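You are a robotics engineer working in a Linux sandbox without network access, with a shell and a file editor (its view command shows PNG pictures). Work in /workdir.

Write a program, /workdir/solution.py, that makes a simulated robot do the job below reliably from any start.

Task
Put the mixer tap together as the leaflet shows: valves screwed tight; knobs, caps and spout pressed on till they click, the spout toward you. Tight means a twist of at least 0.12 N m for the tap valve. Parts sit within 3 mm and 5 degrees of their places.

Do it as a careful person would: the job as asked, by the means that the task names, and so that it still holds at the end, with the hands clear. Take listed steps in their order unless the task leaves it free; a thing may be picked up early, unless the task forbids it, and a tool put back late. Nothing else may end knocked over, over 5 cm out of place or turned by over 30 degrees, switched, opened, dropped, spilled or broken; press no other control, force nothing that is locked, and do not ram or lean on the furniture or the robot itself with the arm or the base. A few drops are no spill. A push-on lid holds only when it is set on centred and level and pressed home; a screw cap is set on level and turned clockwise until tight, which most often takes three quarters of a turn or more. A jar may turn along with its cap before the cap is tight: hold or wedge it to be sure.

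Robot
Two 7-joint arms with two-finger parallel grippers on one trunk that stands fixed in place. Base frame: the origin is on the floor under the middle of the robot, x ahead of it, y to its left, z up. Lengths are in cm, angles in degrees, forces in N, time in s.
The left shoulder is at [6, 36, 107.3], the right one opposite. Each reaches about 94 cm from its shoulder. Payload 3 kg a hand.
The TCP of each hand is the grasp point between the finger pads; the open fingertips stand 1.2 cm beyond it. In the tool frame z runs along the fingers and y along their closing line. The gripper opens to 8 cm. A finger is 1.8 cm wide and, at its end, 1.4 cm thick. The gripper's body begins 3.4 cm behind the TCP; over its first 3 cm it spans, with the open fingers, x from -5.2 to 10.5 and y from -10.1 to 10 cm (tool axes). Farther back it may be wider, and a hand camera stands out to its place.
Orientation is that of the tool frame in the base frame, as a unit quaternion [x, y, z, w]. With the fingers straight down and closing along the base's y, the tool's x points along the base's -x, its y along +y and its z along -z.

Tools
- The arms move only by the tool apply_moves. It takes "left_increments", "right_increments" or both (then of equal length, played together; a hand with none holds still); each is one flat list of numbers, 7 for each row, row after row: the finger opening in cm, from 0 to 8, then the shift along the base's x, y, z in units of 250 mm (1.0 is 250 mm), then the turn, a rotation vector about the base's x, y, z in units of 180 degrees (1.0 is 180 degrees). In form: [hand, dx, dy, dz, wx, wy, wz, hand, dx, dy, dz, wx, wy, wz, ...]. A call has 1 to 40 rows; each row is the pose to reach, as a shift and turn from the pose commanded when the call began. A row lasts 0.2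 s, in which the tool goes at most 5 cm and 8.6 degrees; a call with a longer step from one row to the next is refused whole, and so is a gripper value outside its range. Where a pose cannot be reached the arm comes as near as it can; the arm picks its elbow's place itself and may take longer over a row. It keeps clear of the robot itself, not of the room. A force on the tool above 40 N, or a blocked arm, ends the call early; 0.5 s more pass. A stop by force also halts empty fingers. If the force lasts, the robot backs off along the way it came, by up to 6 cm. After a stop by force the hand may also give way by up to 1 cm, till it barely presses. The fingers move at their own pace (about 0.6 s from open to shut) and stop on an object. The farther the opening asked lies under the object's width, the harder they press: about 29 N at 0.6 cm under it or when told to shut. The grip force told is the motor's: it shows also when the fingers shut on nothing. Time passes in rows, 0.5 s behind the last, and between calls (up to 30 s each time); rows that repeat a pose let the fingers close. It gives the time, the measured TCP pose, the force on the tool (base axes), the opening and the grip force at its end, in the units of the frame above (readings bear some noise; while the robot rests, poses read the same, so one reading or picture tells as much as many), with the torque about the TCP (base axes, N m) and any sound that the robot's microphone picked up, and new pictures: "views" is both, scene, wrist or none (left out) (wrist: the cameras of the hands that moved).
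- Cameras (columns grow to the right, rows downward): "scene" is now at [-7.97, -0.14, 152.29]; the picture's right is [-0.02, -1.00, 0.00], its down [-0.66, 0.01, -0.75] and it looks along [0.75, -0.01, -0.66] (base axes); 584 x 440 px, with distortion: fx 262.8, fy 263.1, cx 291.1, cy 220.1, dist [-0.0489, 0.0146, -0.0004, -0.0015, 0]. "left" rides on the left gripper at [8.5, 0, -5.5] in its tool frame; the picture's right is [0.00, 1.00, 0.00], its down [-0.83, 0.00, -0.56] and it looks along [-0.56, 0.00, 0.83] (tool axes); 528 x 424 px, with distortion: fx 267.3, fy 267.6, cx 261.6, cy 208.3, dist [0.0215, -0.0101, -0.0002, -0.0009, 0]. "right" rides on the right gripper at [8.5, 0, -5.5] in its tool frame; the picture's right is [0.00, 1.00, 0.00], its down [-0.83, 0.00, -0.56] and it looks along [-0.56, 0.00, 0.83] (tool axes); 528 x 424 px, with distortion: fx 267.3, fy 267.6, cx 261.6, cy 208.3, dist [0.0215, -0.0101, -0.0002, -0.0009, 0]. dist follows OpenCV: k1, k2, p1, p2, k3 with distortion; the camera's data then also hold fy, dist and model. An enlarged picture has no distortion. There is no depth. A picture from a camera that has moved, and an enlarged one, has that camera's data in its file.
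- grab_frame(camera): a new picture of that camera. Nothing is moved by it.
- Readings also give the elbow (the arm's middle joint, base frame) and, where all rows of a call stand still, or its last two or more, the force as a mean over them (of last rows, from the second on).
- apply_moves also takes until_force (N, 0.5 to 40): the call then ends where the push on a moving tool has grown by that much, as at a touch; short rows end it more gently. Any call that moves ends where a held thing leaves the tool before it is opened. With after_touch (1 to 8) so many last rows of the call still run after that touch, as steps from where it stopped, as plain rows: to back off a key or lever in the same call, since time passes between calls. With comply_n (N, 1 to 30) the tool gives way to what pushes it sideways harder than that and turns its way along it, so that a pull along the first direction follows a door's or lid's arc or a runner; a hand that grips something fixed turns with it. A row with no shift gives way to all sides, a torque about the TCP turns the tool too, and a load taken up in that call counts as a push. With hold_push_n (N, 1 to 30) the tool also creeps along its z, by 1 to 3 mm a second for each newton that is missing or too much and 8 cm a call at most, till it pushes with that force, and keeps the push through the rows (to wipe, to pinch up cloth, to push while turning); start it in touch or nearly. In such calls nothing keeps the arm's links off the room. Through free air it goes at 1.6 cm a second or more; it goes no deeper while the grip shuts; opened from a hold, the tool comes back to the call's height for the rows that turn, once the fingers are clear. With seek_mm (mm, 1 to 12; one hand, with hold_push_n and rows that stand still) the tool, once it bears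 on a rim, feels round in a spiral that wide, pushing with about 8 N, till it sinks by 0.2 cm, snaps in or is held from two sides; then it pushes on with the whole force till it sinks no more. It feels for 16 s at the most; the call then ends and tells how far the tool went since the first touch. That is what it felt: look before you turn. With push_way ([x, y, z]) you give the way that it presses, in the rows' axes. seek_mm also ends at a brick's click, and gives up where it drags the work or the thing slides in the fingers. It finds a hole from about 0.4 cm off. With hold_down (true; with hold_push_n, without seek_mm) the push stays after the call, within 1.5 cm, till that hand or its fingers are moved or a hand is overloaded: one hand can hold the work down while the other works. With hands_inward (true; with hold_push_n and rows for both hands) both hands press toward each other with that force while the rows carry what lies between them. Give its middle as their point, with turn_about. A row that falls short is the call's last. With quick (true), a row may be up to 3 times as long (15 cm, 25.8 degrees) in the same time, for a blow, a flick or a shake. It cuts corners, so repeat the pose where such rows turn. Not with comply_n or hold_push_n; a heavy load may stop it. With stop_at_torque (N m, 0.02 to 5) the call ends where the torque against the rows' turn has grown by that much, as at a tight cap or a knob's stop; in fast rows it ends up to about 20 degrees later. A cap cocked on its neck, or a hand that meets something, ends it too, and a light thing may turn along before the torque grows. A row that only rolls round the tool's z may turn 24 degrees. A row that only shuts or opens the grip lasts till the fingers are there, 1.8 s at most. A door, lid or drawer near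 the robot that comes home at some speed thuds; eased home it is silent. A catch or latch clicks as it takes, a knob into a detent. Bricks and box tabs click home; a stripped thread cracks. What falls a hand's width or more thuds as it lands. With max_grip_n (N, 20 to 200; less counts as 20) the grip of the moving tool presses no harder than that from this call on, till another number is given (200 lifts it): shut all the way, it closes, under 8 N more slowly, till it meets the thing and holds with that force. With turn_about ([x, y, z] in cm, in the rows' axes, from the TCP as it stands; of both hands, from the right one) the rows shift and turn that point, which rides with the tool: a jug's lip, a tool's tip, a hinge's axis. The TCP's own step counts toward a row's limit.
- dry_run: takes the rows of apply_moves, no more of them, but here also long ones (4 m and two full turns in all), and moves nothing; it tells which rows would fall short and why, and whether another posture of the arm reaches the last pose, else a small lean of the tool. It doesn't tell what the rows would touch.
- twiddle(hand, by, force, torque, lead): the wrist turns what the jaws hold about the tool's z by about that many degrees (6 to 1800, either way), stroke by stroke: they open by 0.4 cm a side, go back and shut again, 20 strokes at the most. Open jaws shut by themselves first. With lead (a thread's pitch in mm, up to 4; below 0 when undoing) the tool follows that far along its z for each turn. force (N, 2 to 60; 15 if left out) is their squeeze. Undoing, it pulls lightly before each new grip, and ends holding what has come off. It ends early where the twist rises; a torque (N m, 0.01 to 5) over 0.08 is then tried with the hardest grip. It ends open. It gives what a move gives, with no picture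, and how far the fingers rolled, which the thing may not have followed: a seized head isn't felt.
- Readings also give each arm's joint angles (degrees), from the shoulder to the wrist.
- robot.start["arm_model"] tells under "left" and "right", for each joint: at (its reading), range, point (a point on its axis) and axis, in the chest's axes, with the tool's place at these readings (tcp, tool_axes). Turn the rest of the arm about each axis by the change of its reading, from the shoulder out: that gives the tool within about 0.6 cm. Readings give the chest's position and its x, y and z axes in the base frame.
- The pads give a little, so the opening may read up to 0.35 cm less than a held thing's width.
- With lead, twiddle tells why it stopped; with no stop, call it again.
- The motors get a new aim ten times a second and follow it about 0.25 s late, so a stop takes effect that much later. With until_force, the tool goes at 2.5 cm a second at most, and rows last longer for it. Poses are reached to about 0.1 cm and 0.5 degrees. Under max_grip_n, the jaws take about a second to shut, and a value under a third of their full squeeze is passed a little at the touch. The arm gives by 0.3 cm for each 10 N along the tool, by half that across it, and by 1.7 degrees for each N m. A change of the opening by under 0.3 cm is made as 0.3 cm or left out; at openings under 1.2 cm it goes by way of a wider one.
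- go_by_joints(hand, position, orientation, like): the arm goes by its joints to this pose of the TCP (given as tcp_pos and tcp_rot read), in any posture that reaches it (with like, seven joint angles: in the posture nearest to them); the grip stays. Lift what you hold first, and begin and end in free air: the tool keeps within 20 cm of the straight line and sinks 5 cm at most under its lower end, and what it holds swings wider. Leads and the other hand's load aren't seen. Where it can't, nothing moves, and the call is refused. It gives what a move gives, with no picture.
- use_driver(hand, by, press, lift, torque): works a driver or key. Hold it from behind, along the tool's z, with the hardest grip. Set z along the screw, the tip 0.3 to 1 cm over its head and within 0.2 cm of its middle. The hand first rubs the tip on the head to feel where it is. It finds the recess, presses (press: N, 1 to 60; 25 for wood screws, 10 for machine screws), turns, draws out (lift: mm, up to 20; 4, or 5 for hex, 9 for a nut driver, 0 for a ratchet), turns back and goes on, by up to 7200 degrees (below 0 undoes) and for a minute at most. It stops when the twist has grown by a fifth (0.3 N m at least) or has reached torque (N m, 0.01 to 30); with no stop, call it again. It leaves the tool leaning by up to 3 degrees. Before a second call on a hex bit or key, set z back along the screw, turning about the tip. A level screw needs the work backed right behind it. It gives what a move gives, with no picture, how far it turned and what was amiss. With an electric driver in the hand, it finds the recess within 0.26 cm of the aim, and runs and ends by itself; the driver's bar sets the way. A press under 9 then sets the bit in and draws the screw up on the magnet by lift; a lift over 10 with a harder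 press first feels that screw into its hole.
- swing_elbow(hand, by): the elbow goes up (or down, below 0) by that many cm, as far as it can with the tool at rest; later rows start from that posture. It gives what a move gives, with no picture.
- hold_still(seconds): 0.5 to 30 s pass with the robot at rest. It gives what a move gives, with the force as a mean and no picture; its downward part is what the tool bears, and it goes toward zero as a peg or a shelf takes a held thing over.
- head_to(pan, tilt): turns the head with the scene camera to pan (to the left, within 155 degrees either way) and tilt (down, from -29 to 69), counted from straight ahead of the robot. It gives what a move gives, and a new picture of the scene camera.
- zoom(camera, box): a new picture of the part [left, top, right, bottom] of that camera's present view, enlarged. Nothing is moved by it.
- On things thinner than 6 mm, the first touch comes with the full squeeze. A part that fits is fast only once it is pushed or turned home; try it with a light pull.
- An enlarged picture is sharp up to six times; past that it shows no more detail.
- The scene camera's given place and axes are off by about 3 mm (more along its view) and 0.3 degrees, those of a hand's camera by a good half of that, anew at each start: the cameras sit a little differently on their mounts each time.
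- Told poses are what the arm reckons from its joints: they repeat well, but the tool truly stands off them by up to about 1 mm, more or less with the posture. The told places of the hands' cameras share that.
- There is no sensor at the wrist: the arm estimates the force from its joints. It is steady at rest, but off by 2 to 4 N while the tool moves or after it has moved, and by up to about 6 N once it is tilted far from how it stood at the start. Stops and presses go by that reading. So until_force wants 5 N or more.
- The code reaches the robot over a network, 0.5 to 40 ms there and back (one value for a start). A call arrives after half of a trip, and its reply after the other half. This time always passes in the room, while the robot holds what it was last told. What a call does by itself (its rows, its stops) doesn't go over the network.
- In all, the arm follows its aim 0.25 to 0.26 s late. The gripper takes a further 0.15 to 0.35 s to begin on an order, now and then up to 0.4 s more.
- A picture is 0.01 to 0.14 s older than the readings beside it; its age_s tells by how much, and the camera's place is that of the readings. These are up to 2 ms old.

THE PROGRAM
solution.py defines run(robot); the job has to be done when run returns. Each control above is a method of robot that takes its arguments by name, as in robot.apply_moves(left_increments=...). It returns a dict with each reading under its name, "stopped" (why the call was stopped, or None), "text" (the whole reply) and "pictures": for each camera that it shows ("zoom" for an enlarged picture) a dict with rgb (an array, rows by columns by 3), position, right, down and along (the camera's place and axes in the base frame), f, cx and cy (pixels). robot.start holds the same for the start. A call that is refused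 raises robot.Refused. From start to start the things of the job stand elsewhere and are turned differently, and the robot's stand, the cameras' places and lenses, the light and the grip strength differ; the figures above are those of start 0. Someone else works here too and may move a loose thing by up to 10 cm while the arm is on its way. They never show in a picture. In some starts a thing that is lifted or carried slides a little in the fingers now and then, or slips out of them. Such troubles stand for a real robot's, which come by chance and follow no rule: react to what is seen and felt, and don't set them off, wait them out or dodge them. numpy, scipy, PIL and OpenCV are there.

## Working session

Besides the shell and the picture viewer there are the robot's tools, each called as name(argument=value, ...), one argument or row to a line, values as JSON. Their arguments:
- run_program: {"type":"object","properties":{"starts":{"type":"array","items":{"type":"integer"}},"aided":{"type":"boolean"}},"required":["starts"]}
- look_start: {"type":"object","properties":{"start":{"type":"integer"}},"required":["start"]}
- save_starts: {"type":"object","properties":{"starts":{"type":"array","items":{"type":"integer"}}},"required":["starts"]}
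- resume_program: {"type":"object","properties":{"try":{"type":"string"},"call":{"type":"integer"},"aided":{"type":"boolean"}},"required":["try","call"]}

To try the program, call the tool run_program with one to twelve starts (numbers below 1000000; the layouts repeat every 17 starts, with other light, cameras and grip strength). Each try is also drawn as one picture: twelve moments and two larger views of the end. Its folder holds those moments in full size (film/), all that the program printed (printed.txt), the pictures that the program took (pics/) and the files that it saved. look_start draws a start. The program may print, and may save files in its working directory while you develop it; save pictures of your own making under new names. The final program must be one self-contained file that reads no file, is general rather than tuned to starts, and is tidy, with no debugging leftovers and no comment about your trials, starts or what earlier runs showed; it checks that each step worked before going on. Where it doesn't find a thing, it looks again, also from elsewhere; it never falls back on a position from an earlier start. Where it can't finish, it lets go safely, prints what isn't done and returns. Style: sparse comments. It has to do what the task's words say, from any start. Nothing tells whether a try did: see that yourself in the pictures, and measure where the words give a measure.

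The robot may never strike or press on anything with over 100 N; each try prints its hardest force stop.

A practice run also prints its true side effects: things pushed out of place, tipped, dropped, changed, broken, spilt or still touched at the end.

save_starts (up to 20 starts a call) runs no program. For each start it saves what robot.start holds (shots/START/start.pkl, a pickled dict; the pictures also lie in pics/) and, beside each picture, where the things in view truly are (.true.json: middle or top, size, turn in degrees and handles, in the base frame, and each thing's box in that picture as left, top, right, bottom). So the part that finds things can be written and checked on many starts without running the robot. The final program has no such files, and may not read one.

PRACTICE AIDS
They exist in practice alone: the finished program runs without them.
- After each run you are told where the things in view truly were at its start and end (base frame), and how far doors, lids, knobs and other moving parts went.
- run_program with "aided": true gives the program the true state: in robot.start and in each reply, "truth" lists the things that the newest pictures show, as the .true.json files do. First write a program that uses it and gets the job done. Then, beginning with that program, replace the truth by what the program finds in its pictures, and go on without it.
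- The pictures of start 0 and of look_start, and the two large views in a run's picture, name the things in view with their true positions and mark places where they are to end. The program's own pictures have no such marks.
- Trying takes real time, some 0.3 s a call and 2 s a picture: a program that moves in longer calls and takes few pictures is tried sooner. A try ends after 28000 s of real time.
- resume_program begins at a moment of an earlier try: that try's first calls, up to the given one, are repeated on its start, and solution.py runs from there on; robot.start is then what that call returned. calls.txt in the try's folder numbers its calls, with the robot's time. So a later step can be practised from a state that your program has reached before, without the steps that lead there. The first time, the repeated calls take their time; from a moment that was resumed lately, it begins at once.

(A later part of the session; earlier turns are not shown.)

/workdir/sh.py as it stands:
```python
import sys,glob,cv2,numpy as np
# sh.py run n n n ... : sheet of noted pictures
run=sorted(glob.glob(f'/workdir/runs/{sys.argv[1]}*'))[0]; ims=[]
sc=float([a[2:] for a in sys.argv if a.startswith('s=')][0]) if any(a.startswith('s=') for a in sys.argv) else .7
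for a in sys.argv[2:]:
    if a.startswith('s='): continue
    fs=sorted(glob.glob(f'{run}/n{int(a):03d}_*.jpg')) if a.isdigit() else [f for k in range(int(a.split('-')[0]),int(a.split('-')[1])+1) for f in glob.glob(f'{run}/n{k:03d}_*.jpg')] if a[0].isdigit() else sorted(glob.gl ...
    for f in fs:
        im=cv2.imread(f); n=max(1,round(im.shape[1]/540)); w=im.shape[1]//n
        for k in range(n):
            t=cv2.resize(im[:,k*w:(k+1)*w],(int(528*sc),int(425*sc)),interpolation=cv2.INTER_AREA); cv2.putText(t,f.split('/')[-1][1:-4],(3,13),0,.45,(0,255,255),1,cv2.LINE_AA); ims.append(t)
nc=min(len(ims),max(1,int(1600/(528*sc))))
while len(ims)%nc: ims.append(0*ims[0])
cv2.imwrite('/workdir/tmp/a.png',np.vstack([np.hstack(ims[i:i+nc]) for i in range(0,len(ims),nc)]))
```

View /workdir/tmp/a.png

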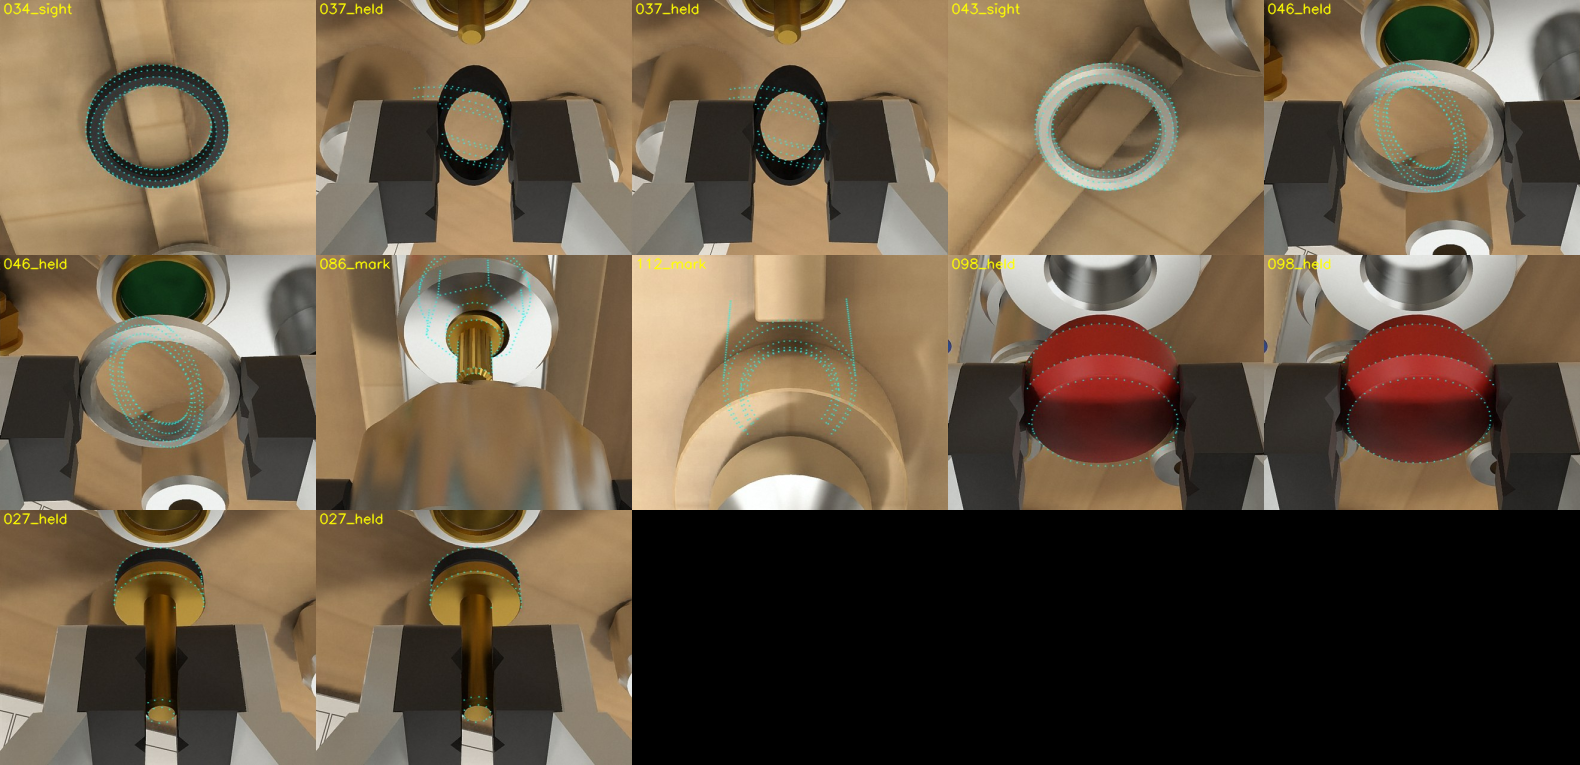

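```bash
cd /workdir && grep -E "^(9|10|11|12|20|22|30|32|40|41|49|50|6[4-9]|70|78|80|8[7-9]|9[0-3]) " runs/017*/printed.txt | cut -c1-330; python sh.py 017 10 12 18 22 32 41 50 70 80 93 s=.6
```

```text
9 near [-0.026  0.091  0.721] [ 0.5  1.1 -2. ]
10 in [] [ 0.024 -0.039 -0.419] [-0.3 -0.1 -1.5] [([64.4, 20.4, 84.2], 0, -16.0)]
11 open []
12 after 0.051 [ 0.101  0.116 -4.352] [-0.     0.013  1.   ] [([64.3, 20.5, 80.6], 0, -15.0)]
20 in [] [-0.065 -0.009 -3.737] [-0.5  0.3 -2.4] [([64.3, 20.5, 80.7], 0, 51.0)]
22 after 0.347 [-0.03  -0.09  -4.182] [-0.003  0.002  1.   ] [([64.3, 20.4, 80.2], 0, 51.0)]
30 in ["stopped in row 6 (left hand): the force on the tool changed by as much as was asked; the commanded pose now lies on the row's line, as far along as the tool got"] [ 0.011 -0.01  -0.95 ] [ 0.1  0.4 -0.8] [([48.4, 20.5, 75.4], 0, 71.0), ([69.9, 25.8, 81.7], 5, 49.0)]
32 after 0.453 [ 0.025 -0.023 -1.162] [-0.008  0.001  1.   ] [([48.4, 20.5, 75.4], 0, 71.0), ([69.8, 25.9, 81.6], 0, 49.0)]
40 in [] [ 0.063 -0.028  0.35 ] [-0.6 -1.6 -1.5] [([42.0, 0.1, 76.4], 0, 130.0), ([69.8, 25.9, 81.9], 0, -169.0)]
41 after 0.502 [ 0.023 -0.03  -0.009] [-0.005  0.001  1.   ] [([42.0, 0.1, 76.4], 0, 130.0), ([69.8, 25.9, 81.6], 0, -169.0)]
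49 in [] [ 0.033 -0.023  0.375] [ 0.2  0.1 -0.5] [([64.3, 20.5, 84.4], 1, -35.0)]
50 after 0.527 [-0.011 -0.041  0.128] [-0.011 -0.017  1.   ] [([64.4, 20.5, 84.0], 0, -37.0)]
64 near [-0.04   0.041  2.17 ] [ 0.6 -0.9 -2.3]
65 in ["stopped in row 8 (left hand): the force on the tool changed by as much as was asked; the commanded pose now lies on the row's line, as far along as the tool got"] [0.13  0.021 0.   ] [ 1.2  1.  -0.8] [([69.7, 25.9, 83.7], 0, 179.0), ([57.8, 34.7, 75.1], 108, 139.0)]
66 open []
67 stands 0.613 [-0.013  0.026  0.136] [-0.005  0.001  1.   ] [([69.7, 25.9, 83.7], 0, 179.0), ([57.8, 34.7, 75.1], 108, 139.0)]
68 twiddle ['fingers rolled: 900.0', 'strokes: 6'] [-0.031  0.022  2.37 ] 3.89 [([69.7, 25.9, 83.4], 0, -1.0), ([57.8, 34.7, 75.1], 108, 139.0)]
69 twiddle ['fingers rolled: 182.0', 'strokes: 3', 'stopped: the twist at the wrist rose to the torque asked for'] [-0.101  0.012  2.33 ] 3.96 [([69.7, 25.9, 83.3], 0, 179.0), ([57.8, 34.7, 75.1], 108, 139.0)]
70 after 0.566 [-0.114  0.004 -0.346] [-0.004 -0.004  1.   ] [([69.7, 25.9, 83.3], 0, 179.0), ([57.8, 34.7, 75.1], 108, 139.0)]
78 in [] [ 0.086 -0.04  -1.751] [ 0.7  0.5 -1.1] [([69.8, 25.8, 81.7], 0, -63.0), ([62.9, 4.8, 76.1], 0, -102.0)]
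80 after 0.658 [ 0.075 -0.023 -1.728] [ 0.003 -0.001  1.   ] [([69.8, 25.8, 81.7], 0, -63.0), ([62.9, 4.8, 76.1], 0, -102.0)]
87 near [-0.001  0.039  4.507] [-0.1  0.2 -2. ]
88 in ["stopped in row 7 (left hand): the force on the tool changed by as much as was asked; the commanded pose now lies on the row's line, as far along as the tool got"] [-0.021  0.049  2.767] [-0.5  0.3 -0.3] [([84.4, 30.6, 75.5], 0, -158.0), ([69.7, 25.9, 85.7], 0, -139.0)]
89 press 10 [] [0.029 0.039 2.757] [-1.1  1.1  8.9] [([84.4, 30.6, 75.5], 0, -158.0), ([69.8, 25.9, 85.7], 0, -139.0)]
90 press 18 [] [0.039 0.029 2.727] [-4.3  1.9 16.5] [([84.4, 30.6, 75.5], 0, -158.0), ([69.8, 25.9, 85.6], 0, -139.0)]
91 press 28 ['heard: snap'] [0.019 0.009 2.597] [-11.7   2.5  27.6] [([84.4, 30.6, 75.5], 0, -158.0), ([69.7, 25.9, 85.5], 0, -139.0)]
92 open []
93 after 0.698 [0.006 0.026 2.647] [0.001 0.001 1.   ] [([84.4, 30.6, 75.5], 0, -158.0), ([69.7, 25.9, 85.5], 0, -139.0)]
```

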